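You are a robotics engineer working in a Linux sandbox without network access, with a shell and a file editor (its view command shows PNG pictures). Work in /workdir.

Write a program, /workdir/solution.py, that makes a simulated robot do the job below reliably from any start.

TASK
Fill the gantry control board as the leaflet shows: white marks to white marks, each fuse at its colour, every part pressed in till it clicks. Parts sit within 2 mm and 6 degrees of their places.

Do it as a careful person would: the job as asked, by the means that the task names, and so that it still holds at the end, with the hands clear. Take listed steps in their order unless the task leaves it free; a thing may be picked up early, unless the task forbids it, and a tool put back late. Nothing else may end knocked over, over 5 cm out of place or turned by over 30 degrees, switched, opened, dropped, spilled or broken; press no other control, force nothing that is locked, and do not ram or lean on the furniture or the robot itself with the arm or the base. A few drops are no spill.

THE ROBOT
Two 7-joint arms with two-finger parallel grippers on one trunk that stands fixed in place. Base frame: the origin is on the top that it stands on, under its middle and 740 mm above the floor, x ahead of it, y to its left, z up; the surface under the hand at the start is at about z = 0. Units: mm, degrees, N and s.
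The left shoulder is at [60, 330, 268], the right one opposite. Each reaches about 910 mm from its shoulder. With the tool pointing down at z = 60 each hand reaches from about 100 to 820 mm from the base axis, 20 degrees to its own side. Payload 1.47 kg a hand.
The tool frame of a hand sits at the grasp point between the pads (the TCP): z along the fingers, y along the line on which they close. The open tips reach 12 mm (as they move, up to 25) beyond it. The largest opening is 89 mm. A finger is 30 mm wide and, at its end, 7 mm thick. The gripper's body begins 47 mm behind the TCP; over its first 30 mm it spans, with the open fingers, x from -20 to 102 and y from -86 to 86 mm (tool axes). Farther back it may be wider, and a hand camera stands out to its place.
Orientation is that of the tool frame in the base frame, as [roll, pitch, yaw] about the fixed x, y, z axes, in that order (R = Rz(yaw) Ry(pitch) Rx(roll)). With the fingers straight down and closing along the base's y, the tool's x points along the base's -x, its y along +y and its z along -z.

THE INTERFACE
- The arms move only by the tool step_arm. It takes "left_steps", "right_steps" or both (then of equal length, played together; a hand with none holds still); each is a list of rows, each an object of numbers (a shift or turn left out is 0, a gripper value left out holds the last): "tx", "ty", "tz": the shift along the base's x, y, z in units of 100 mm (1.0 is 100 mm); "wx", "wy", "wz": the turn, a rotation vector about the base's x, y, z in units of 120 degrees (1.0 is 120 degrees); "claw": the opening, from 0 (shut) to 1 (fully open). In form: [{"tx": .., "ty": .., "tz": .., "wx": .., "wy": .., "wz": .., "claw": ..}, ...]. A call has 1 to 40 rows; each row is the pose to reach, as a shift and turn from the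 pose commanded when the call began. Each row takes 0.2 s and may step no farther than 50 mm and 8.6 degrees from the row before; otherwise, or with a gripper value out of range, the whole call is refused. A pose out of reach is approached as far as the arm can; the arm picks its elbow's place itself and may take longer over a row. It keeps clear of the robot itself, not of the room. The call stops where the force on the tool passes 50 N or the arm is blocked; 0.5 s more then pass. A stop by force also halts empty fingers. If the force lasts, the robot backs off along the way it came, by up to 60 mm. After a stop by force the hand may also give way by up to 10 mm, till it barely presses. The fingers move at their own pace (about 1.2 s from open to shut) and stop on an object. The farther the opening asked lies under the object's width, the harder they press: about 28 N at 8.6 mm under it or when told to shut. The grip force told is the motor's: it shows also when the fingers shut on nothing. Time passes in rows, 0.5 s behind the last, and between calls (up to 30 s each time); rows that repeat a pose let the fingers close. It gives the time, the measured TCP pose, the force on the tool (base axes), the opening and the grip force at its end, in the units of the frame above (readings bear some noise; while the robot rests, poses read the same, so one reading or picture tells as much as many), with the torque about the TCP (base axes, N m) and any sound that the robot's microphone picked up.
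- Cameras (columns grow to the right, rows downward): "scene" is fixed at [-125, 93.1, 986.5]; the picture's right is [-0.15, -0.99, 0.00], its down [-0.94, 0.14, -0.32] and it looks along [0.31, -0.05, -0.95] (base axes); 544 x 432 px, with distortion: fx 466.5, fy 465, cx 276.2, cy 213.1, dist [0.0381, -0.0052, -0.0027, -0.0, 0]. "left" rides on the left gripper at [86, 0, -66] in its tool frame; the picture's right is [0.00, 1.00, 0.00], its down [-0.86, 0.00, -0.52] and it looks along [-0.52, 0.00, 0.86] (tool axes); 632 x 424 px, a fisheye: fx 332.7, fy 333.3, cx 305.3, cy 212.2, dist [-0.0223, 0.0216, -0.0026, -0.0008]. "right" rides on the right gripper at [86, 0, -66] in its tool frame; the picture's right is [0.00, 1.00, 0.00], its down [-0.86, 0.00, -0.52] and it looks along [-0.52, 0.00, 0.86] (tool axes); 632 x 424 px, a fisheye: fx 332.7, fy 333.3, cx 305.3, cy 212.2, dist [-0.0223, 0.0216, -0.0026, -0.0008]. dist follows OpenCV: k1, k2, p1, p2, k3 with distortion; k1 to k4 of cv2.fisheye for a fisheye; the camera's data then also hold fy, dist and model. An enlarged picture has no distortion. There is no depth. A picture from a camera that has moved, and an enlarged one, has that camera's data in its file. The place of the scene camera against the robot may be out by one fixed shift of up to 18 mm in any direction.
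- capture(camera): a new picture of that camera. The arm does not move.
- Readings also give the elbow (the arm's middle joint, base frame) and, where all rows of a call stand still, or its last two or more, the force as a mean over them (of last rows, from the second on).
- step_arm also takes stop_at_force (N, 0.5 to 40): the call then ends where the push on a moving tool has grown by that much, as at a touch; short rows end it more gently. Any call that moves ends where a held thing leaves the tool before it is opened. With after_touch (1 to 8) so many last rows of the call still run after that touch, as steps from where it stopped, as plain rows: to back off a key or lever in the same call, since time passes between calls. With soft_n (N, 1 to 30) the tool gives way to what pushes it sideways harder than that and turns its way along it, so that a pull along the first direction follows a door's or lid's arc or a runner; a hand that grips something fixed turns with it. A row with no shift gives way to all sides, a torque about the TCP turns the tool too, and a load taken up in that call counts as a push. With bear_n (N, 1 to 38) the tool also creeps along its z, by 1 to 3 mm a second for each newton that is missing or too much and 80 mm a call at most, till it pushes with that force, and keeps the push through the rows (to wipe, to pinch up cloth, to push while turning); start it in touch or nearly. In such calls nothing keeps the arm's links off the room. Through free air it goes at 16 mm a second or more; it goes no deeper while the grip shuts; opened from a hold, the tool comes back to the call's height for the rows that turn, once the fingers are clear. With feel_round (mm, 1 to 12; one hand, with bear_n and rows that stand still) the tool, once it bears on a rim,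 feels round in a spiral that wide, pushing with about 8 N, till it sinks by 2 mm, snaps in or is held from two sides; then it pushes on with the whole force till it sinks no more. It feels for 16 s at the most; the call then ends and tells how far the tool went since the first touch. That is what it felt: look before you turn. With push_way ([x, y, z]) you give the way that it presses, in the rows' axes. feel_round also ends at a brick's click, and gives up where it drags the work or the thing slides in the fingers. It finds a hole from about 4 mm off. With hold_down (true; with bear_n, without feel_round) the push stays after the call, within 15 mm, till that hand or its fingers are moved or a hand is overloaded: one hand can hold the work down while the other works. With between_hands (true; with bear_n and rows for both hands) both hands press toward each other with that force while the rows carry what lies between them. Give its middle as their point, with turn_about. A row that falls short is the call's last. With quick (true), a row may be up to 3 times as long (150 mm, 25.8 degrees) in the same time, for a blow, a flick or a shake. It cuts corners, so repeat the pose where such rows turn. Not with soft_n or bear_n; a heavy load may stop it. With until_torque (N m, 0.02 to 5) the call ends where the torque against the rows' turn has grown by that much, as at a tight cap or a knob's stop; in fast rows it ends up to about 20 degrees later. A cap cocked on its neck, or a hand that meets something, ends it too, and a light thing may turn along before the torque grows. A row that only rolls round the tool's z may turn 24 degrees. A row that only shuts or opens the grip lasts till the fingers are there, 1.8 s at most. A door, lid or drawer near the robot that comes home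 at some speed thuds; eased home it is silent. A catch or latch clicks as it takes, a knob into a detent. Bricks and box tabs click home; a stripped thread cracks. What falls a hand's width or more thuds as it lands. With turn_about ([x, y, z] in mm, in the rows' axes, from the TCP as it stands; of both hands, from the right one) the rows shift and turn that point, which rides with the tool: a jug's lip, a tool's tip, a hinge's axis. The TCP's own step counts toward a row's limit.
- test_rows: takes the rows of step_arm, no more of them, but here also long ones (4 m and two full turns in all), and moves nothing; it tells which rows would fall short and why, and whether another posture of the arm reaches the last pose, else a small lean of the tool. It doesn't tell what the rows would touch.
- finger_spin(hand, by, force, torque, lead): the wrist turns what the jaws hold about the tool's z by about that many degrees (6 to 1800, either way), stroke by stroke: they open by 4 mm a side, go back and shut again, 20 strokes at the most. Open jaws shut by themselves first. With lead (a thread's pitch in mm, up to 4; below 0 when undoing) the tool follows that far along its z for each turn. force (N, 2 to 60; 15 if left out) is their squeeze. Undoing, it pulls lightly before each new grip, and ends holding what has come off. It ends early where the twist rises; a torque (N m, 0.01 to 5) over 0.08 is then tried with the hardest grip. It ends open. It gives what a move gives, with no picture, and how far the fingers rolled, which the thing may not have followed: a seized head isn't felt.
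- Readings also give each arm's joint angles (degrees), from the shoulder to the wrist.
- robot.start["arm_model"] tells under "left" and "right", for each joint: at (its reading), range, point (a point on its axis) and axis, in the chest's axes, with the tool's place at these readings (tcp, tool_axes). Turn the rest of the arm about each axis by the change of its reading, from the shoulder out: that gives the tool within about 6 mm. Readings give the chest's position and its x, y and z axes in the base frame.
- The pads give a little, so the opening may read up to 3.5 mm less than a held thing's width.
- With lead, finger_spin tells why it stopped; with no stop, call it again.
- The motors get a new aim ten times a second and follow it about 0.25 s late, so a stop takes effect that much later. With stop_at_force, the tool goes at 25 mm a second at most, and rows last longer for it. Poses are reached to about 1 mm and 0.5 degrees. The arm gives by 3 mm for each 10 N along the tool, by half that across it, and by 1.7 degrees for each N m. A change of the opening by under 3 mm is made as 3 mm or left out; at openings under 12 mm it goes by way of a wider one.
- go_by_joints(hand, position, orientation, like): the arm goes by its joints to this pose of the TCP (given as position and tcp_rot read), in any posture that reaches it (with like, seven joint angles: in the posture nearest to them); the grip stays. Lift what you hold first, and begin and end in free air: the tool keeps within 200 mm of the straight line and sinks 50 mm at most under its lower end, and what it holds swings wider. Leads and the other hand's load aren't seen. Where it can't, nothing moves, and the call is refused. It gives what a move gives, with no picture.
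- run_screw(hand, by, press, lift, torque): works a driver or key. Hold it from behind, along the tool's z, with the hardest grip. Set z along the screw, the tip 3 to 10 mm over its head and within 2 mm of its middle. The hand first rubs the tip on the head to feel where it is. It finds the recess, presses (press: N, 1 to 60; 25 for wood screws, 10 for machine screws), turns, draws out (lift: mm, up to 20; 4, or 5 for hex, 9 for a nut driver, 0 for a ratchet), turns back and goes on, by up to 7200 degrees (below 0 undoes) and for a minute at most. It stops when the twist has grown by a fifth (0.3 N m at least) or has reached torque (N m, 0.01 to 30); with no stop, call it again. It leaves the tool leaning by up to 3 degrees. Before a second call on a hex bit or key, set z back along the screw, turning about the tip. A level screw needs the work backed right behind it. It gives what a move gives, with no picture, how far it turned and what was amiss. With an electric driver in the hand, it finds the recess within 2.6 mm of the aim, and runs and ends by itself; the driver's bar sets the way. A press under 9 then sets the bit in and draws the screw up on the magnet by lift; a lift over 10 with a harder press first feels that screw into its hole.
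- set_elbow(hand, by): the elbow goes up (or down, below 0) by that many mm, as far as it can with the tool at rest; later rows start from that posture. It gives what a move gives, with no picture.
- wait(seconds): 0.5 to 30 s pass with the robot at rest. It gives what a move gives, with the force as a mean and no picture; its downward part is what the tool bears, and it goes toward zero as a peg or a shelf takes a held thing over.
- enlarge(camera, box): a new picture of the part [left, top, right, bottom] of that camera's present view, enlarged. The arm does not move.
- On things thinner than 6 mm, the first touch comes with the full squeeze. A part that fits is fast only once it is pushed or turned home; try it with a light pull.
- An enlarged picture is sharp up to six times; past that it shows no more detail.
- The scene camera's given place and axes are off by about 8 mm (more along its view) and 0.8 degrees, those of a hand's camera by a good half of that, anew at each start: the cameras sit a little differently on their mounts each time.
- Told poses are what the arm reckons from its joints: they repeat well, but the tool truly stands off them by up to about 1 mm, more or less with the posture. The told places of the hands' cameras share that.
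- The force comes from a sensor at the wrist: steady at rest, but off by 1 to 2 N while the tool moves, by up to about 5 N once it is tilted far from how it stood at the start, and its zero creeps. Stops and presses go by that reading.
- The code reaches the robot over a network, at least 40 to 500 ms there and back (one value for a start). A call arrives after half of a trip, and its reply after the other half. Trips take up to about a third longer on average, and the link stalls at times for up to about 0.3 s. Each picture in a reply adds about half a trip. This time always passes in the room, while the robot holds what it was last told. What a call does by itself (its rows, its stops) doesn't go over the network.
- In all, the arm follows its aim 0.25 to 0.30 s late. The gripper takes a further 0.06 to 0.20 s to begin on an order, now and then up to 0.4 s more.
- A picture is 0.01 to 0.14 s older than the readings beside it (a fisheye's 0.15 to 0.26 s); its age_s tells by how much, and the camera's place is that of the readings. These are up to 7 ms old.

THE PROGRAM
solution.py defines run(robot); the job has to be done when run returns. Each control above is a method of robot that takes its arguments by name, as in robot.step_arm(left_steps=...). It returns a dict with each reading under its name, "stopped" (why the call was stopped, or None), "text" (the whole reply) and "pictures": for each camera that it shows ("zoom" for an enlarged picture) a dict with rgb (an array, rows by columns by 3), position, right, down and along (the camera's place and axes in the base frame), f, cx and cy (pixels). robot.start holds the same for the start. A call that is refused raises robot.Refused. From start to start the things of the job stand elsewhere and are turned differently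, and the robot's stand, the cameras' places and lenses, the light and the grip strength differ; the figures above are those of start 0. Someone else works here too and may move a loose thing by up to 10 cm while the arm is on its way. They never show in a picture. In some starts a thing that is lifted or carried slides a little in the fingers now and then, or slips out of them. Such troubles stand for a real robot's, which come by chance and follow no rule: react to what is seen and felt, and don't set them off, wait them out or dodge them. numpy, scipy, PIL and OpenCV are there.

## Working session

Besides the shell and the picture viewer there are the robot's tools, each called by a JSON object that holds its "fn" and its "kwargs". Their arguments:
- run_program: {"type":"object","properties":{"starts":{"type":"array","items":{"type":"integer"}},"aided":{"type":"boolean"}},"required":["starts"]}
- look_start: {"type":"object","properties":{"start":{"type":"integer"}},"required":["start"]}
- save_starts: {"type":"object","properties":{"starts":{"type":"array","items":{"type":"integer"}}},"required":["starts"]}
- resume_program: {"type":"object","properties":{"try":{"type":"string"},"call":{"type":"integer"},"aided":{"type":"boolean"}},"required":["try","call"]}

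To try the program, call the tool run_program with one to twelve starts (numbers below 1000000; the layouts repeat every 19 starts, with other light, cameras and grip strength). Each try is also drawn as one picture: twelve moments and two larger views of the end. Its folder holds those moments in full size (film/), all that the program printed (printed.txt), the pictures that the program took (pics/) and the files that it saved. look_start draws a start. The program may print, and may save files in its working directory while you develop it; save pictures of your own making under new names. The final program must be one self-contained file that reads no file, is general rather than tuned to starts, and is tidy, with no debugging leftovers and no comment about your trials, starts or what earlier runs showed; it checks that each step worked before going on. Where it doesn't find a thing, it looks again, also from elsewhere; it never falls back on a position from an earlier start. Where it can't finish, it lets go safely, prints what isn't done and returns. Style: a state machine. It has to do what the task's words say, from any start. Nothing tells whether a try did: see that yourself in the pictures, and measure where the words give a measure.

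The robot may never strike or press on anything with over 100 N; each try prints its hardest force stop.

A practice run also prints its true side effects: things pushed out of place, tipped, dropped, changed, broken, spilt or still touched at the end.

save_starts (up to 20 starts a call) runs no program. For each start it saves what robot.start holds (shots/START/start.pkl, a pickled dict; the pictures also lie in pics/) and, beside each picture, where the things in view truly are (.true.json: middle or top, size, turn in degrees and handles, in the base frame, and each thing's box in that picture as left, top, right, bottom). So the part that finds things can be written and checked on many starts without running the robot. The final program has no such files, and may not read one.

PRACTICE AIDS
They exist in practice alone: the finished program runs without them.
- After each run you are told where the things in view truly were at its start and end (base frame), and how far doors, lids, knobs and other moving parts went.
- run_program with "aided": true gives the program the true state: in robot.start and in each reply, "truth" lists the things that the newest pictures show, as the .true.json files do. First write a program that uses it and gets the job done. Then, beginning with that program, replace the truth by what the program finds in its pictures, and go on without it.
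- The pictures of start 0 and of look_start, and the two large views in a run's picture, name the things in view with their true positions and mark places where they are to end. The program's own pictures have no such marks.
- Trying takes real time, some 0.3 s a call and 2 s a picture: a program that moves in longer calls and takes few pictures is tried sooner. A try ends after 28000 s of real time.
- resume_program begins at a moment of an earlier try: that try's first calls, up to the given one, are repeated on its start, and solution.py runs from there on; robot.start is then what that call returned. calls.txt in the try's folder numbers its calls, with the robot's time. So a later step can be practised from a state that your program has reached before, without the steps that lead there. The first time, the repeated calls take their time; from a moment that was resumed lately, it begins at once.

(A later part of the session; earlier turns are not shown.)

```bash
cd /workdir; cat src/a_geometry.py src/b_shape.py src/c_kit.py
```

```text
"""Fill the gantry control board as its leaflet shows.

Parts are found by colour and measured by fitting their shapes to the edges in
the hand cameras' pictures. A part that lies on its side is passed from hand to
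hand, so that every part goes into its socket from straight above. Lengths are
in mm, angles in degrees unless a name says otherwise, poses are 4 x 4 matrices.
"""
import itertools
import warnings
from dataclasses import dataclass, field, replace

import cv2
import numpy as np
from scipy.optimize import least_squares
from scipy.spatial.transform import Rotation

X, Y, Z = np.eye(3)


# ---------------------------------------------------------------- geometry

def unit(v):
    v = np.asarray(v, float)
    return v / np.maximum(np.linalg.norm(v, axis=-1, keepdims=True), 1e-12)


def norm(v):
    return float(np.linalg.norm(v))


def frame(rotation=None, position=(0, 0, 0)):
    pose = np.eye(4)
    if rotation is not None:
        pose[:3, :3] = rotation
    pose[:3, 3] = position
    return pose


def shift(x=0.0, y=0.0, z=0.0):
    return frame(None, (x, y, z))


def turn(axis, degrees):
    return frame(cv2.Rodrigues(unit(axis) * np.radians(degrees))[0])


def axes(x, z, position=(0, 0, 0)):
    """The pose with this z axis and its x axis as near to x as can be."""
    z = unit(z)
    y = unit(np.cross(z, x))
    return frame(np.column_stack([np.cross(y, z), y, z]), position)


def inverse(pose):
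    return frame(pose[:3, :3].T, -pose[:3, :3].T @ pose[:3, 3])


def apply(pose, points):
    return np.asarray(points, float) @ pose[:3, :3].T + pose[:3, 3]


def squared_up(matrix):
    left, _, right = np.linalg.svd(matrix)
    return left @ right


def twist(step):
    """A pose from three shifts and a rotation vector in degrees."""
    return frame(cv2.Rodrigues(np.radians(step[3:6]))[0], step[:3])


def untwist(pose):
    return np.r_[pose[:3, 3], Rotation.from_matrix(pose[:3, :3]).as_rotvec(degrees=True)]


def gap(a, b):
    """How far two poses are apart, in mm and in degrees."""
    step = untwist(inverse(a) @ b)
    return norm(step[:3]), norm(step[3:])


def moved(pose, by):
    """The pose shifted along the base's axes."""
    return frame(None, by) @ pose


def placed(pose, position):
    return frame(pose[:3, :3], position)


def heading(v):
    return float(np.degrees(np.arctan2(v[1], v[0])))


def level(degrees):
    return np.array([np.cos(np.radians(degrees)), np.sin(np.radians(degrees)), 0.0])


def lean(v):
    """The angle between a direction and straight up."""
    return float(np.degrees(np.arccos(np.clip(unit(v)[2], -1, 1))))


def wrap(degrees):
    return (degrees + 180.0) % 360.0 - 180.0


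# ------------------------------------------------------------------ shapes

SHARP, SMOOTH, PAINT, BRIGHT, DARK = range(5)

# Colours as they show beside a table top of even grey.
PALETTE = {'table': (120, 120, 120), 'white': (215, 210, 195), 'metal': (180, 176, 168), 'pins': (120, 112, 90),
           'black': (50, 50, 48), 'navy': (45, 58, 125), 'shadow': (14, 24, 56), 'purple': (88, 45, 115),
           'green': (55, 135, 70), 'laminate': (35, 95, 55), 'brown': (105, 64, 38), 'pink': (210, 135, 150),
           'yellow': (205, 170, 45), 'blue': (50, 100, 185), 'red': (190, 45, 42), 'print': (95, 94, 90)}


def about(width, middle=0.0):
    return middle - width / 2, middle + width / 2


def block(x, y, z):
    """A box as one row: its middle, its half sizes and its nine axis figures."""
    spans = np.array([x, y, z], float)
    return np.r_[spans.mean(1), np.ptp(spans, axis=1) / 2, np.eye(3).ravel()]


def posed(pose, boxes):
    boxes = np.atleast_2d(boxes)
    return np.c_[apply(pose, boxes[:, :3]), boxes[:, 3:6], (pose[:3, :3] @ boxes[:, 6:].reshape(-1, 3, 3)).reshape(-1, 9)]


def box_gaps(first, second):
    """The distance, at least, between each pair of boxes; below 0 where they overlap."""
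    a, b = first[:, 6:].reshape(-1, 1, 3, 3), second[:, 6:].reshape(1, -1, 3, 3)
    half_a, half_b = first[:, None, 3:6], second[None, :, 3:6]
    rotation = a.transpose(0, 1, 3, 2) @ b
    size = np.abs(rotation)
    offset = ((second[None, :, :3] - first[:, None, :3])[..., None, :] @ a)[..., 0, :]
    along_a = np.abs(offset) - half_a - (size * half_b[..., None, :]).sum(-1)
    along_b = np.abs((offset[..., None] * rotation).sum(-2)) - half_b - (size * half_a[..., None]).sum(-2)
    p, q = [1, 2, 0], [2, 0, 1]
    across = (np.abs(offset[..., q, None] * rotation[..., p, :] - offset[..., p, None] * rotation[..., q, :])
              - half_a[..., p, None] * size[..., q, :] - half_a[..., q, None] * size[..., p, :]
              - half_b[..., None, p] * size[..., q] - half_b[..., None, q] * size[..., p])
    length = np.sqrt(np.maximum(1 - rotation ** 2, 1e-9))
    across = np.where(length > 0.05, across / length, -np.inf).max((-1, -2))
    apart = [np.where(g.max(-1) > 0, np.linalg.norm(np.maximum(g, 0), axis=-1), g.max(-1)) for g in (along_a, along_b)]
    return np.maximum(np.maximum(*apart), across)


def point_gaps(points, boxes):
    """The distance of each point from each box."""
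    local = ((points[:, None] - boxes[None, :, :3])[..., None, :] @ boxes[:, 6:].reshape(-1, 3, 3))[..., 0, :]
    return np.linalg.norm(np.maximum(np.abs(local) - boxes[:, 3:6], 0), axis=-1)


class Shape:
    """Convex solids with flat marks on them, and sample points along their edges."""

    def __init__(self):
        self.lines, self.faces, self.solids, self.corners, self.bumps = [], [], [], [], []

    def prism(self, colour, outline, bottom, top, radius=0.0, smooth=False, foot=True):
        """An upright solid on a counter-clockwise outline. Its edges are rounded
        by radius; the upright ones of a smooth solid show only in its silhouette."""
        outline = np.asarray(outline, float)
        low = np.c_[outline, np.full(len(outline), bottom)]
        high = np.c_[outline, np.full(len(outline), top)]
        walls = unit(np.cross(np.roll(low, -1, 0) - low, Z))
        faces = [(high, Z, colour), (low, -Z, colour)]
        for i, wall in enumerate(walls):
            j = (i + 1) % len(walls)
            self.lines.append((high[i], high[j], wall, Z, radius, SHARP))
            self.lines.append((low[i], high[i], wall, walls[i - 1], 0.0 if smooth else radius,
                               SMOOTH if smooth else SHARP))
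            if foot:
                self.lines.append((low[i], low[j], wall, -Z, radius, SHARP))
            faces.append((np.array([low[i], low[j], high[j], high[i]]), wall, colour))
        self.faces.append(faces)
        self.solids.append((np.vstack([walls, Z, -Z]), np.r_[(walls * low).sum(1), top, -bottom] - 0.45 * radius))
        self.corners.append(np.vstack([low, high]))
        return self

    def box(self, colour, x, y, z, **options):
        return self.prism(colour, [(x[0], y[0]), (x[1], y[0]), (x[1], y[1]), (x[0], y[1])], *z, **options)

    def bump(self, x, y, z):
        """A box that is in the fingers' way but has no clear edges."""
        self.bumps.append(block(x, y, z))
        return self

    def cylinder(self, colour, size, z, at=(0, 0), sides=24, **options):
        outline = [size / 2 * level(a)[:2] + at for a in np.arange(sides) * 360 / sides]
        return self.prism(colour, outline, *z, smooth=True, **options)

    def patch(self, colour, corners, normal, outlined=(0, 1, 2, 3)):
        """A flat mark on a face of the solid that was added last."""
        corners = np.asarray(corners, float)
        kind = {'white': BRIGHT, 'black': DARK, 'shadow': DARK}.get(colour, PAINT)
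        for i in outlined:
            a, b = corners[i], corners[(i + 1) % len(corners)]
            out = unit(np.cross(b - a, normal))
            self.lines.append((a, b, normal, out * np.sign(out @ (a - corners.mean(0))), 0.0, kind))
        self.faces[-1].append((corners, normal, colour))
        return self

    def mark(self, colour, x, y, z, facing=1, **options):
        """A rectangular mark; one of x, y and z is a number, the others are spans."""
        spans = [x, y, z]
        flat = next(i for i in range(3) if np.isscalar(spans[i]))
        a, b = (i for i in range(3) if i != flat)
        corners = np.full((4, 3), float(spans[flat]))
        corners[:, a] = np.array(spans[a])[[0, 1, 1, 0]]
        corners[:, b] = np.array(spans[b])[[0, 0, 1, 1]]
        return self.patch(colour, corners, facing * np.eye(3)[flat], **options)

    def finish(self, spacing=1.0):
        """Lay out the sample points and the tables that the other methods use."""
        a, b, first, second, radius, kind = (np.array(column) for column in zip(*self.lines))
        count = np.maximum(1, (np.linalg.norm(b - a, axis=1) / spacing - 0.7).astype(int))
        self.line = np.repeat(np.arange(len(a)), count)
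        self.share = np.concatenate([(np.arange(n) + 1.0) / (n + 1) for n in count])
        self.points = a[self.line] + (b - a)[self.line] * self.share[:, None]
        self.tangent = unit(b - a)[self.line]
        self.first, self.second = first[self.line], second[self.line]
        self.radius, self.kind = radius[self.line], kind[self.line]
        self.normals = np.vstack([normals for normals, _ in self.solids])
        self.offsets = np.concatenate([offsets for _, offsets in self.solids])
        self.starts = np.cumsum([0] + [len(offsets) for _, offsets in self.solids[:-1]])
        self.boxes = np.array([block(*zip(c.min(0), c.max(0))) for c in self.corners] + self.bumps)
        self.hull = np.vstack(self.corners)
        self.low, self.high = self.hull.min(0), self.hull.max(0)
        self.middle, self.span = (self.low + self.high) / 2, norm(self.high - self.low) / 2
        faces = [(solid, *face) for solid, faces in enumerate(self.faces) for face in faces]
        self.face_solid = np.array([face[0] for face in faces])
        self.face_corners = np.vstack([face[1] for face in faces])
        self.face_starts = np.cumsum([0] + [len(face[1]) for face in faces])
        self.face_normals = np.array([face[2] for face in faces])
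        self.face_colours = np.array([PALETTE[face[3]] for face in faces], float)
        return self

    def hides(self, points, eye):
        """Which of these points the solids hide from an eye (all in the shape's frame)."""
        rays = eye - points
        distance = np.linalg.norm(rays, axis=1, keepdims=True)
        depth = (self.offsets - 0.05 - points @ self.normals.T).astype(np.float32)
        slope = (rays / distance @ self.normals.T).astype(np.float32)
        slope[np.abs(slope) < 1e-6] = 1e-6
        reach = depth / slope
        enter = np.maximum.reduceat(np.where(slope < 0, reach, 0), self.starts, axis=1)
        leave = np.minimum.reduceat(np.where(slope > 0, reach, np.inf), self.starts, axis=1)
        return (np.maximum(enter, 0) + 0.1 < np.minimum(leave, distance)).any(1)

    def edges_from(self, eye):
        """The edge samples that show from an eye: their numbers, places and weights."""
        rays = unit(eye - self.points)
        first, second = (self.first * rays).sum(1), (self.second * rays).sum(1)
        outline = (first > 0) != (second > 0)
        crease = (first > 0.1) & (second > 0.1) & (self.kind == SHARP)
        index = np.flatnonzero(np.where(self.kind >= PAINT, first > 0.2, outline | crease))
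        corner = (self.first + self.second)[index]
        side = unit(np.cross(self.tangent[index], rays[index]))
        side *= np.sign((side * corner).sum(1))[:, None]
        side[crease[index]] = unit(corner[crease[index]])
        points = self.points[index] + self.radius[index, None] * (side - corner)
        weight = np.where(crease[index], np.where(self.radius[index] > 0, 0.15, 0.5), 1.0)
        free = ~self.hides(points, eye)
        return index[free], points[free], weight[free]

    def paint(self, canvas, pixels, eye, values):
        """Draw the faces that turn toward an eye (in the shape's frame), given their corners' pixels."""
        pixels = np.round(16 * np.clip(pixels, -3000, 3000)).astype(np.int32)
        front = ((eye - self.face_corners[self.face_starts[:-1]]) * self.face_normals).sum(1) > 0
        order = np.argsort(-np.abs(eye[2] - self.boxes[self.face_solid, 2]), kind='stable')
        for i in order[front[order]]:
            cv2.fillConvexPoly(canvas, pixels[self.face_starts[i]:self.face_starts[i + 1]], values[i], cv2.LINE_8, 4)
        return canvas


# ----------------------------------------------------------------- the kit
# A part's frame has its origin where it bears on its socket and, once it is
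# seated, the board's axes. The board's frame lies on the table under its middle.

@dataclass(frozen=True)
class Hold:
    """Two opposite faces to grip: the axis across them, how far apart they are,
    their middle and their half sizes. A spare hold only serves to move the part."""
    axis: int
    width: float
    middle: tuple
    half: tuple
    spare: bool = False

    @property
    def points(self):
        grid = np.array(list(itertools.product(np.linspace(-0.92, 0.92, 12), repeat=2)))
        return self.middle + np.insert(grid, self.axis, 0, axis=1) * self.half

    @property
    def area(self):
        return 4 * np.delete(self.half, self.axis).prod()


@dataclass(eq=False)
class Kind:
    name: str
    shape: Shape
    colours: tuple
    holds: list
    rests: list
    grip_depth: float
    turns: tuple = (0,)
    round: bool = False


def processor_kind():
    shape = Shape().box('navy', about(50), about(22.1), (2.5, 4)).mark('white', (-24.35, -20.85), about(11.8), 4)
    for y in (-7.65, 7.65):
        shape.mark('pins', about(39), about(1, y), 4, outlined=()).bump(about(39), about(1, y), (4, 5.3))
    shape.box('metal', about(26, -1), about(12), (4, 12.9), radius=0.5)
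    shape.box('metal', (18.4, 24.7), about(7.7), (4, 7.6), radius=0.8)
    for y in (-7.65, 7.65):
        shape.box('pins', about(39), about(0.7, y), (-6, 0))
    holds = [Hold(1, 12, (-1, 0, 8.5), (13, 0, 4.4)), Hold(0, 26, (-1, 0, 10.5), (0, 6, 2.4), True),
             Hold(1, 22.1, (0, 0, 2), (25, 0, 2), True)]
    return Kind('processor', shape.finish(), ('navy',), holds, [Z], 6.8)


def driver_kind():
    shape = Shape().box('purple', about(23), about(20.2), (2.45, 4)).mark('white', (-10.7, -7.4), about(11.7), 4)
    for y in (-7.6, 7.6):
        shape.mark('pins', about(18.9), about(1, y), 4, outlined=()).bump(about(18.9), about(1, y), (4, 5.3))
    shape.box('blue', about(13.8, 1.5), about(12.25), (4, 16.8))
    for y in (np.arange(4) - 1.5) * 2.77:
        shape.mark('shadow', about(13.8, 1.5), about(1.6, y), 16.8, outlined=(0, 2))
        for side in (-1, 1):
            shape.mark('shadow', 1.5 + 6.9 * side, about(1.6, y), (7, 16.8), side, outlined=())
    for y in (-7.6, 7.6):
        shape.box('pins', about(18.9), about(0.7, y), (-6, 0))
    holds = [Hold(1, 12.25, (1.5, 0, 10.4), (6.9, 0, 6.4)), Hold(0, 13.8, (1.5, 0, 10.4), (0, 6.1, 6.4)),
             Hold(1, 20.2, (0, 0, 2), (11.5, 0, 2), True), Hold(0, 23, (0, 0, 2), (0, 10, 2), True)]
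    return Kind('driver', shape.finish(0.8), ('purple', 'blue'), holds, [Z], 10.0)


def terminal_kind():
    shape = Shape().box('green', about(13), about(22), (0, 15.9), radius=0.7)
    shape.mark('white', (-5.87, -3.73), about(19.2), 15.9).mark('white', -6.5, about(19.2), (10.6, 15), -1)
    for y in (np.arange(4) - 1.5) * 5.08:
        shape.mark('black', (3.04, 5.6), about(3.75, y), 15.9).mark('black', 6.5, about(3.75, y), (4, 11.05))
        shape.patch('white', [1.72 * level(a) + (-1.5, y, 15.9) for a in range(0, 360, 45)], Z, outlined=range(8))
    shape.prism('green', [(-3.3, -9), (1, -9), (3.5, -6.5), (3.5, 6.5), (1, 9), (-3.3, 9)], -8, 0)
    holds = [Hold(1, 22, (0, 0, 8), (6.5, 0, 8)), Hold(0, 13, (0, 0, 8), (0, 11, 8))]
    return Kind('terminal block', shape.finish(0.8), ('green',), holds, [Z, X, -X], 11.0)


def capacitor_kind():
    shape = Shape().cylinder('brown', 18, (0, 31.3), sides=36, radius=0.3)
    stripe = [9.05 * level(a) for a in np.linspace(-90 - STRIPE, -90 + STRIPE, 5)]
    for i, (a, b) in enumerate(zip(stripe, stripe[1:])):
        shape.patch('white', [a + 0.3 * Z, b + 0.3 * Z, b + 31 * Z, a + 31 * Z], unit(a + b),
                    outlined={0: (3,), 3: (1,)}.get(i, ()))
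    shape.patch('metal', [7.5 * level(a) + 31.3 * Z for a in range(0, 360, 30)], Z, outlined=())
    shape.cylinder('metal', 2.4, (-7.3, 0), (0, 3.95), sides=8).cylinder('metal', 1.4, (-7.3, 0), (0, -3.95), sides=8)
    holds = [Hold(1, 18, (0, 0, 15.6), (3, 0, 15.6))]
    rests = [level(a) for a in range(0, 360, 45)]
    return Kind('capacitor', shape.finish(0.8), ('brown',), holds, rests, 12.0, round=True)


def fuse_kind(colour):
    shape = Shape().box(colour, about(19), about(5.4), (0, 12.9), radius=0.5)
    for x in (-4.75, 4.75):
        shape.box('metal', about(5.4, x), about(0.7), (-6.95, 0))
    holds = [Hold(0, 19, (0, 0, 6.5), (0, 2.7, 6.4)), Hold(1, 5.4, (0, 0, 6.5), (9.5, 0, 6.4), True),
             Hold(2, 19.85, (0, 0, 3), (7.5, 2.7, 0), True)]
    return Kind(colour + ' fuse', shape.finish(0.6), (colour,), holds, [Y], 8.0, turns=(0, 180))


def relay_kind():
    shape = Shape().box('black', about(27), about(27), (0, 25), radius=1.2).mark('white', (-11.9, -8.1), about(20.2), 25)
    shape.mark('print', (0, 4), about(20), 25, outlined=())
    for y in (-8.45, 8.45):
        shape.box('pins', about(6.3), about(0.8, y), (-10, 0))
    shape.box('pins', about(0.8, 8.45), about(6.3), (-10, 0)).box('pins', about(6.3, -8.5), about(0.8), (-10, 0))
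    holds = [Hold(1, 27, (0, 0, 12.5), (13.5, 0, 12.5)), Hold(0, 27, (0, 0, 12.5), (0, 13.5, 12.5))]
    return Kind('relay', shape.finish(), ('black',), holds, [Z], 15.0)


STRIPE = 22.0
PROCESSOR, DRIVER, TERMINAL, CAPACITOR, RELAY = (
    make() for make in (processor_kind, driver_kind, terminal_kind, capacitor_kind, relay_kind))
YELLOW_FUSE, BLUE_FUSE, RED_FUSE = (fuse_kind(colour) for colour in ('yellow', 'blue', 'red'))
KINDS = [PROCESSOR, DRIVER, TERMINAL, CAPACITOR, YELLOW_FUSE, BLUE_FUSE, RED_FUSE, RELAY]
BOARD_TOP = 12.0


@dataclass(eq=False)
class Socket:
    name: str
    kind: Kind
    place: tuple
    size: tuple
    colour: str
    mark: tuple

    @property
    def seat(self):
        return shift(*self.place, BOARD_TOP + self.size[2])


# In the order of the leaflet's steps. A mark is its colour, offset and size.
SOCKETS = [
    Socket('PROCESSOR', PROCESSOR, (22, -98), (46, 21, 8), 'black', ('white', (-27.6, 0), (3.55, 21.2))),
    *(Socket('DRIVER ' + name, DRIVER, (6, y), (25, 21, 8), 'black', ('white', (-17, 0), (3.55, 21.2)))
      for name, y in zip('XYZ', (85, 37, -11))),
    *(Socket('MOTOR ' + name, TERMINAL, (56, y), (13, 24, 10), 'green', ('white', (-11, 0), (3.55, 21.2)))
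      for name, y in zip('XYZ', (85, 37, -11))),
    Socket('2200 uF', CAPACITOR, (32, -54), (20.8, 20.8, 9), 'white', ('white', (0, -15), (14.4, 3.2))),
    *(Socket(name, kind, (-50, y), (22, 9, 8.6), 'black', (kind.colours[0], (-16.2, 0), (4.5, 14.2)))
      for name, kind, y in (('20 A', YELLOW_FUSE, -74), ('15 A', BLUE_FUSE, -44), ('10 A', RED_FUSE, -14))),
    *(Socket('RELAY ' + name, RELAY, (-48, y), (30, 30, 12), 'white', ('white', (-19.6, 0), (3.55, 21.2)))
      for name, y in zip('AB', (88, 36))),
]


def board_shape(spacing):
    shape = Shape().box('laminate', about(160), about(240), (BOARD_TOP - 1.6, BOARD_TOP + 0.25), foot=False)
    for socket in SOCKETS:
        colour, offset, size = socket.mark
        shape.mark(colour, *(about(s, p + o) for s, p, o in zip(size, socket.place, offset)), BOARD_TOP + 0.25)
    for socket in SOCKETS:
        (x, y), height = socket.place, (BOARD_TOP, BOARD_TOP + socket.size[2])
        if socket.kind.round:
            shape.cylinder(socket.colour, socket.size[0], height, (x, y), foot=False)
        else:
            shape.box(socket.colour, about(socket.size[0], x), about(socket.size[1], y), height, foot=False)
    return shape.finish(spacing)


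BOARD, COARSE_BOARD = board_shape(1.2), board_shape(3.0)
BOARD_BOXES = np.vstack([BOARD.boxes[1:], block(about(160), about(240), (0, BOARD_TOP)),
                         block(about(166), about(251), (0, 4.5)),
                         *(block(about(7, x), about(7, y), (0, 8)) for x in (-44, 44) for y in (-122.5, 122.5)),
                         *(block(about(6, x), about(6, y), (0, BOARD_TOP + 3)) for x in (-75, 75) for y in (-115, 115))])
HOLDER = Shape().box('pink', about(96), about(132), (0, 16), radius=0.6).finish(3.0)

# The leaflet's frame lies under the middle of its lower edge; the card leans back along x.
CARD_LEAN, CARD_SIZE = 30.0, (306.0, 420.0)
CARD_IN_LEAFLET = turn(Y, CARD_LEAN - 90)
CARD = Shape().box('white', (0, CARD_SIZE[0]), about(CARD_SIZE[1]), (-2, 0)).finish(6.0)
LEAFLET_BOXES = np.vstack([posed(CARD_IN_LEAFLET, block((0, CARD_SIZE[0]), about(CARD_SIZE[1] + 4), (-90, 3))),
                           block((60, 195), about(CARD_SIZE[1] + 4), (0, 80))])
```

```bash
cd /workdir; cat src/d_vision.py src/e_body.py src/f_rig.py
```

```text
# ------------------------------------------------------------------ vision

class View:
    """An undistorted picture with its camera's pose in the base frame."""

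    def __init__(self, picture, camera, blockers=()):
        self.rgb = picture['rgb']
        self.f, self.centre = picture['f'], np.array([picture['cx'], picture['cy']])
        self.camera = camera
        self.blockers = list(blockers)
        self.size = np.array(self.rgb.shape[1::-1])
        self.smooth = cv2.GaussianBlur(self.rgb.astype(np.float32), (0, 0), 0.8)

    @property
    def eye(self):
        return self.camera[:3, 3]

    def project(self, points):
        local = apply(inverse(self.camera), points)
        return self.f * local[..., :2] / np.maximum(local[..., 2:], 1e-3) + self.centre

    def rays(self, pixels):
        flat = (np.asarray(pixels, float) - self.centre) / self.f
        return np.concatenate([flat, np.ones_like(flat[..., :1])], -1) @ self.camera[:3, :3].T

    def at_height(self, pixels, z):
        rays = self.rays(pixels)
        return self.eye + rays * (z - self.eye[2]) / np.minimum(rays[..., 2:], -1e-3)

    def scale(self, point):
        """Pixels for each mm at this point."""
        return self.f / max(apply(inverse(self.camera), point)[2], 1.0)

    def shows(self, points, margin=3):
        """Which points lie in the picture with nothing known in front of them."""
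        pixels = self.project(points)
        seen = ((pixels > margin) & (pixels < self.size - 1 - margin)).all(1)
        for shape, pose in self.blockers:
            if seen.any():
                back = inverse(pose)
                seen[seen] = ~shape.hides(apply(back, points[seen]), apply(back, self.eye))
        return seen

    def sample(self, image, pixels):
        return cv2.remap(image, pixels.astype(np.float32), None, cv2.INTER_LINEAR,
                         borderMode=cv2.BORDER_REPLICATE)


def told_camera(picture):
    rotation = np.column_stack([picture['right'], picture['down'], picture['along']])
    return frame(squared_up(rotation), picture['position'])


class Edges:
    """A shape's edge samples in one view, each with the picture's edges that cross its normal."""

    def __init__(self, view, shape, pose, reach):
        index, points, weight = shape.edges_from(apply(inverse(pose), view.eye))
        seen = view.shows(apply(pose, points))
        self.view, self.index, self.points, self.weight = view, index[seen], points[seen], weight[seen]
        self.scale = view.scale(apply(pose, self.points.mean(0) if seen.any() else shape.middle))
        if not seen.any():
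            return
        world = apply(pose, self.points)
        self.pixels = view.project(world)
        along = unit(view.project(world + 0.1 * shape.tangent[self.index] @ pose[:3, :3].T) - self.pixels)
        self.normal = along[:, ::-1] * (1, -1)
        outward = view.project(world + 0.1 * shape.second[self.index] @ pose[:3, :3].T) - self.pixels
        self.normal *= np.where((self.normal * outward).sum(1) < 0, -1, 1)[:, None]
        half = int(np.ceil(reach * self.scale)) + 3
        steps = np.arange(-half, half + 1)
        line = self.pixels[:, None] + steps[:, None] * self.normal[:, None]
        profile = sum(view.sample(view.smooth, line + aside * along[:, None]) for aside in (-1.5, 0, 1.5)) / 3
        slope = (profile[:, 2:] - profile[:, :-2]) / 2
        strength = np.linalg.norm(slope, axis=2)
        kind, rising = shape.kind[self.index, None], slope.sum(2) > 0
        wrong_way = ((kind == BRIGHT) & rising) | ((kind == DARK) & ~rising)
        before, here, after = strength[:, :-2], strength[:, 1:-1], strength[:, 2:]
        peak = (here > before) & (here >= after) & (here > 2.0) & ~wrong_way[:, 1:-1]
        self.offsets = steps[2:-2] + 0.5 * (before - after) / np.minimum(before - 2 * here + after, -1e-6)
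        relative = here / np.maximum((here * peak).max(1, keepdims=True), 1e-6)
        self.quality = peak * np.minimum(here / 6.0, 1.0) * np.minimum(0.25 + 1.5 * relative, 1.0)

    def match(self, pose, width):
        """For each sample at this pose: how far off its best edge lies (mm), and that match's worth."""
        now = ((self.view.project(apply(pose, self.points)) - self.pixels) * self.normal).sum(1)
        error = (self.offsets - now[:, None]) / self.scale
        worth = self.quality / (1 + (error / max(width, 0.6 / self.scale)) ** 2) ** 2
        best = (np.arange(len(error)), worth.argmax(1))
        return error[best], worth[best]

    def slopes(self, pose):
        """How each sample moves along its normal (mm) with a twist of the shape in its own frame."""
        to_camera = inverse(self.view.camera) @ pose
        local = apply(to_camera, self.points)
        pull = np.c_[self.normal, -(self.normal * local[:, :2]).sum(1) / local[:, 2]]
        pull = (pull * self.view.f / local[:, 2:] / self.scale) @ to_camera[:3, :3]
        return np.c_[pull, np.radians(np.cross(self.points, pull))]


@dataclass
class Fit:
    pose: np.ndarray
    support: float
    information: np.ndarray
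    count: int


def fit_edges(views, shape, pose, stiffness, reaches=(2.5, 1.2, 0.5), anchor=None):
    """Move a shape till its edges lie on those of the pictures. The stiffness
    (6 x 6, in the shape's frame) ties it to the anchor, by default its first pose."""
    anchor = pose if anchor is None else anchor
    information, support, count = np.zeros((6, 6)), 0.0, 0
    for reach in reaches:
        found = [edges for edges in (Edges(view, shape, pose, reach) for view in views) if len(edges.index)]
        count = sum(len(edges.index) for edges in found)
        if count < 12:
            return Fit(pose, 0.0, information, count)
        for width in reach * np.array([0.8, 0.55, 0.4, 0.3]):
            information, push = np.zeros((6, 6)), np.zeros(6)
            for edges in found:
                error, worth = edges.match(pose, width)
                slopes = edges.slopes(pose)
                weighted = slopes.T * (worth * edges.weight / (0.1 + 0.6 * width) ** 2)
                information += weighted @ slopes
                push += weighted @ error
            astray = untwist(inverse(anchor) @ pose)
            pose = pose @ twist(np.linalg.solve(information + stiffness, push - stiffness @ astray))
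        support = (sum(edges.match(pose, 0.45)[1] @ edges.weight for edges in found)
                   / sum(edges.weight.sum() for edges in found))
    return Fit(pose, support, information, count)


def spring(shifts, turns, pose=None):
    """The stiffness that allows these shifts (mm) and turns (degrees), given along
    the axes of a frame in which the shape has this pose."""
    stiffness = np.diag(1.0 / np.r_[np.broadcast_to(shifts, 3), np.broadcast_to(turns, 3)] ** 2)
    both = np.kron(np.eye(2), np.eye(3) if pose is None else pose[:3, :3])
    return both.T @ stiffness @ both


# ------------------------------------------------------- the robot's body

HANDS = ('left', 'right')
OTHER = {'left': 'right', 'right': 'left'}
SIDE = {'left': 1.0, 'right': -1.0}
FULL_OPENING = 89.0
PAD_HALF_WIDTH, FINGER_THICKNESS = 15.0, 7.0
CAMERA_IN_TOOL = frame(np.column_stack([Y, unit((-0.855, 0, -0.519)), unit((-0.519, 0, 0.855))]), (86, 0, -66))
MAST = np.array([block((-110, 44), about(80), (0, 45)), block((-110, 48), about(48), (0, 100)),
                 block((-200, 0), about(48), (0, 1100))])
TABLE = block((-300, 900), about(2000), (-100, 0))[None]


def tip_reach(opening):
    """How far the fingertips stand beyond the TCP."""
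    return 25.1 - 50 + np.sqrt(50 ** 2 - ((opening - 22) / 2) ** 2)


def finger_boxes(narrow, wide):
    """The room that the fingers take between two openings, in the tool's frame."""
    tip, inner, outer = tip_reach(np.clip(22, narrow, wide)), narrow / 2, wide / 2
    spans = [(about(2 * PAD_HALF_WIDTH), FINGER_THICKNESS, (tip - 41, tip)), (about(17), 12.5, (tip - 36, tip - 4.5))]
    return np.array([block(x, (side * inner, side * (outer + thickness)), z)
                     for x, thickness, z in spans for side in (1, -1)])


def palm_boxes(opening):
    """The gripper above its fingers, with the camera and the wrist, in the tool's frame."""
    return np.array([block(about(28), about(opening + 36), (-48, tip_reach(opening) - 34)),
                     block(about(18), about(104 + 0.8 * opening), (-88, -24)),
                     block((-26, 33), about(104), (-100, -44)), block((-37, 37), about(104), (-150, -100)),
                     block((-58, -26), about(42), (-120, -75)), block((72, 110), about(46), (-100, -55)),
                     block((30, 85), about(14), (-128, -85))])


def finger_shape(opening):
    """What the fingers hide from a camera."""
    shape = Shape()
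    for box in np.vstack([finger_boxes(opening, opening), palm_boxes(opening)[1:3]]):
        shape.box('black', *zip(box[:3] - box[3:6] - 1.0, box[:3] + box[3:6] + 1.0))
    return shape.finish(1000.0)


class Arm:
    """The kinematics of one arm, and balls that stand for its links."""

    # Each ball: the joints before it, its place when all joints read 0 (from the
    # arm's foot, y toward the robot's middle) and its radius.
    BALLS = ([(0, (0, 0, z), 73 if z < 60 else 66) for z in (10, 45, 85, 125, 160, 195)]
             + [(1, (0, y, z), 66) for y, z in ((0, 230), (-5, 270), (35, 268))]
             + [(2, (0, 72, z), 56) for z in (262, 305, 350, 395)] + [(2, (0, 15, 430), 56)]
             + [(3, (10, 0, 495), 52), (3, (52, 0, 561), 58), (4, (45, 55, 561), 50), (4, (45, -55, 561), 50)]
             + [(4, (-25, 0, z), 48) for z in (640, 690, 740)]
             + [(5, (-25, 0, 790), 48), (5, (-25, 0, 845), 58), (5, (-25, 35, 900), 48), (5, (-25, -35, 900), 48)]
             + [(6, (-101, 0, z), 46) for z in (880, 920, 960, 1000)])

    def __init__(self, hand, start):
        model, chest = start['arm_model'][hand], np.array(start['chest position'])
        self.limits = np.array(model['range'], float)
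        self.points, self.axes = np.array(model['point']) + chest, unit(model['axis'])
        links = self.links(-np.array(model['at']))
        self.tool = links[7] @ frame(squared_up(np.array(model['tool_axes']).T), np.array(model['tcp']) + chest)
        self.points = np.array([apply(link, point) for link, point in zip(links, self.points)])
        self.axes = np.array([link[:3, :3] @ axis for link, axis in zip(links, self.axes)])
        self.foot, self.side = self.points[0] * (1, 1, 0), SIDE[hand]
        self.ball_links = np.array([ball[0] for ball in self.BALLS])
        self.ball_places = np.array([ball[1] for ball in self.BALLS]) * (1, -self.side, 1) + self.foot
        self.radii = np.array([ball[2] for ball in self.BALLS], float)

    def links(self, joints):
        links = [np.eye(4)]
        for point, axis, angle in zip(self.points, self.axes, np.radians(joints)):
            rotation = cv2.Rodrigues(axis * angle)[0]
            links.append(links[-1] @ frame(rotation, point - rotation @ point))
        return np.array(links)

    def pose(self, joints):
        return self.links(joints)[7] @ self.tool

    def balls(self, joints):
        links = self.links(joints)[self.ball_links]
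        return (links[:, :3, :3] @ self.ball_places[..., None])[..., 0] + links[:, :3, 3]

    def solve(self, pose, near=None):
        """Joint angles for a tool pose, well inside their limits, or None. Without
        angles to stay near, the elbow is up and the wrist as straight as it can be."""
        if near is not None:
            return self.settle(pose, np.array(near, float), False)
        wrist = pose[:3, 3] - 220 * pose[:3, 2] - self.foot
        far = norm(wrist[:2])
        joints = np.array([-self.side * heading(wrist), (far - 330) / 8, 0, np.clip(215 - far / 4.5, 60, 170), 0, 50, 0])
        flange = self.links(joints)[4][:3, :3].T @ pose[:3, 2]
        options = []
        for roll, bend in itertools.product(range(-120, 121, 30), range(-20, 141, 20)):
            trial = np.r_[0, 0, 0, 0, roll, bend]
            direction = turn(self.axes[4], roll)[:3, :3] @ turn(self.axes[5], bend)[:3, :3] @ self.tool[:3, 2]
            options.append((direction @ flange - abs(roll) / 3000, trial[4], trial[5]))
        joints[4:6] = max(options)[1:]
        rest = self.pose(joints)[:3, :3].T @ pose[:3, 0]
        joints[6] = heading(rest) * np.sign(self.axes[6] @ self.tool[:3, 2])
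        return self.settle(pose, joints, True)

    def settle(self, pose, joints, straighten):
        ease = np.array([1, 1, 0.5, 1, 0.8, 1, 1])
        for count in range(40):
            links = self.links(joints)
            now = links[7] @ self.tool
            error = np.r_[(pose - now)[:3, 3] / 300, cv2.Rodrigues(pose[:3, :3] @ now[:3, :3].T)[0].ravel()]
            shaping = straighten and count < 8
            if norm(error) < 1e-3 and not shaping:
                inside = (joints > self.limits[:, 0] + (6, 4, 6, 8, 6, 4, 8)) & (joints < self.limits[:, 1] - (6, 4, 6, 3, 6, 4, 8))
                return joints if inside.all() else None
            spin = (links[:7, :3, :3] @ self.axes[..., None])[..., 0]
            pivots = (links[:7, :3, :3] @ self.points[..., None])[..., 0] + links[:7, :3, 3]
            slopes = np.c_[np.cross(spin, now[:3, 3] - pivots) / 300, spin].T * ease
            wish = -np.radians(joints) * (0, 0, 0.8, 0, 0.05, 0, 0) * shaping
            step = wish + slopes.T @ np.linalg.solve(slopes @ slopes.T + 1e-4 * np.eye(6), error - slopes @ wish)
            joints = joints + np.degrees(ease * step * min(1.0, 0.5 / max(np.abs(step).max(), 1e-9)))
            if straighten:
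                joints[[0, 2, 4, 6]] = wrap(joints[[0, 2, 4, 6]])
        return None


# ------------------------------------------------------------ the controls

class Trouble(Exception):
    """A step did not work as planned."""


def pose_arguments(pose):
    with warnings.catch_warnings():
        warnings.simplefilter('ignore')
        angles = Rotation.from_matrix(pose[:3, :3]).as_euler('xyz', degrees=True)
    return {'position': pose[:3, 3].tolist(), 'orientation': angles.tolist()}


class Rig:
    """The robot's controls and cameras in terms of poses, and what it last reported."""

    def __init__(self, robot):
        self.robot, self.reading = robot, dict(robot.start)
        self.arms = {hand: Arm(hand, robot.start) for hand in HANDS}
        self.lenses = {hand: robot.start['pictures'][hand] for hand in HANDS}
        self.aim = {hand: self.tool(hand) for hand in HANDS}
        self.mount = {hand: inverse(self.tool(hand)) @ told_camera(self.lenses[hand]) for hand in HANDS}
        self.correction = {hand: np.eye(4) for hand in HANDS}
        self.at_rest, self.clicks = True, 0

    def tool(self, hand):
        rotation = Rotation.from_euler('xyz', self.reading[hand + '_tcp_rot'], degrees=True)
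        return frame(rotation.as_matrix(), self.reading[hand + '_position'])

    def camera(self, hand):
        return self.tool(hand) @ self.mount[hand] @ self.correction[hand]

    def joints(self, hand):
        return np.array(self.reading[hand + '_joint angles'], float)

    def opening(self, hand):
        return float(self.reading[hand + '_gripper_width'])

    def force(self, hand):
        return np.array(self.reading[hand + '_ft_force'], float)

    def call(self, control, **arguments):
        try:
            reply = getattr(self.robot, control)(**arguments)
        except self.robot.Refused as refusal:
            raise Trouble(f'{control} was refused: {refusal}') from None
        self.reading.update(reply)
        self.clicks += any(word in str(reply.get('heard')) for word in ('snap', 'click'))
        return reply

    def rest(self):
        if not self.at_rest:
            self.call('wait', seconds=0.5)
            self.at_rest = True

    def rows(self, hand, pose, pace):
        """The rows of a straight way from the commanded pose, of at most pace mm each."""
        start = self.aim[hand]
        way = untwist(frame(pose[:3, :3] @ start[:3, :3].T, (pose - start)[:3, 3]))
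        count = int(np.clip(np.ceil(max(norm(way[:3]) / pace, norm(way[3:]) / 6)), 1, 36))
        scaled = way / np.repeat((100, 120), 3)
        return [dict(zip(('tx', 'ty', 'tz', 'wx', 'wy', 'wz'), (scaled * (i + 1) / count).tolist()))
                for i in range(count)]

    def step(self, hand, rows, pose=None, **options):
        """Play rows that end at this pose. Tells why they were stopped, if they were."""
        stopped = self.call('step_arm', **{hand + '_steps': rows}, **options)['stopped']
        self.at_rest = False
        self.aim[hand] = self.tool(hand) if stopped or pose is None else pose
        return stopped

    def glide(self, hand, pose, pace=30.0):
        """Go straight to a pose through free air."""
        stopped = self.step(hand, self.rows(hand, pose, pace), pose)
        self.check_arrival(hand, pose, stopped)

    def feel(self, hand, pose, force=4.0, pace=4.0):
        """Go straight to a pose, but stop at a touch. Tells whether there was one."""
        stopped = self.step(hand, self.rows(hand, pose, pace), pose, stop_at_force=force)
        if not stopped:
            self.check_arrival(hand, pose, None)
        return bool(stopped)

    def swing(self, hand, pose, joints):
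        """Go to a pose by the joints."""
        stopped = self.call('go_by_joints', hand=hand, like=joints.tolist(), **pose_arguments(pose))['stopped']
        self.at_rest, self.aim[hand] = False, pose
        self.check_arrival(hand, pose, stopped)

    def check_arrival(self, hand, pose, stopped):
        distance, angle = gap(self.tool(hand), pose)
        if stopped or distance > 3.0 or angle > 2.0:
            self.aim[hand] = self.tool(hand)
            raise Trouble(f'the {hand} hand did not arrive: {stopped or f"{distance:.0f} mm off"}')

    def reaches(self, hand, pose):
        """Whether the robot can go straight to this pose without meeting itself."""
        reply = self.robot.test_rows(**{hand + '_steps': self.rows(hand, pose, 15.0)})
        return 'every row is in reach' in reply['text']

    def grip(self, hand, opening):
        """Open or shut the fingers, and tell how far apart they end."""
        row = {'claw': float(np.clip(opening / FULL_OPENING, 0, 1))}
        self.step(hand, [row, row], self.aim[hand])
        return self.opening(hand)

    def pixel(self, hand, point):
        """Where a point shows in a hand's fisheye picture."""
        lens, local = self.lenses[hand], apply(inverse(self.camera(hand)), point)
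        angle = np.arctan2(norm(local[:2]), local[2])
        bent = angle * (1 + np.asarray(lens['dist']) @ angle ** np.arange(2, 9, 2))
        return bent * unit(local[:2]) * (lens['f'], lens['fy']) + (lens['cx'], lens['cy'])

    def look(self, hand, point, radius):
        """An enlarged picture of what lies within a radius of a point."""
        self.rest()
        lens = self.lenses[hand]
        size = np.array(lens['rgb'].shape[1::-1])
        half = np.minimum(lens['f'] * np.arctan2(radius, norm(point - self.camera(hand)[:3, 3])), size / 2)
        middle = np.clip(self.pixel(hand, point), half, size - half)
        box = np.r_[middle - half, middle + half].round().astype(int).tolist()
        picture = self.call('enlarge', camera=hand, box=box)['pictures']['zoom']
        fingers = (finger_shape(self.opening(hand)), self.tool(hand))
        return View(picture, self.camera(hand), [fingers])
```

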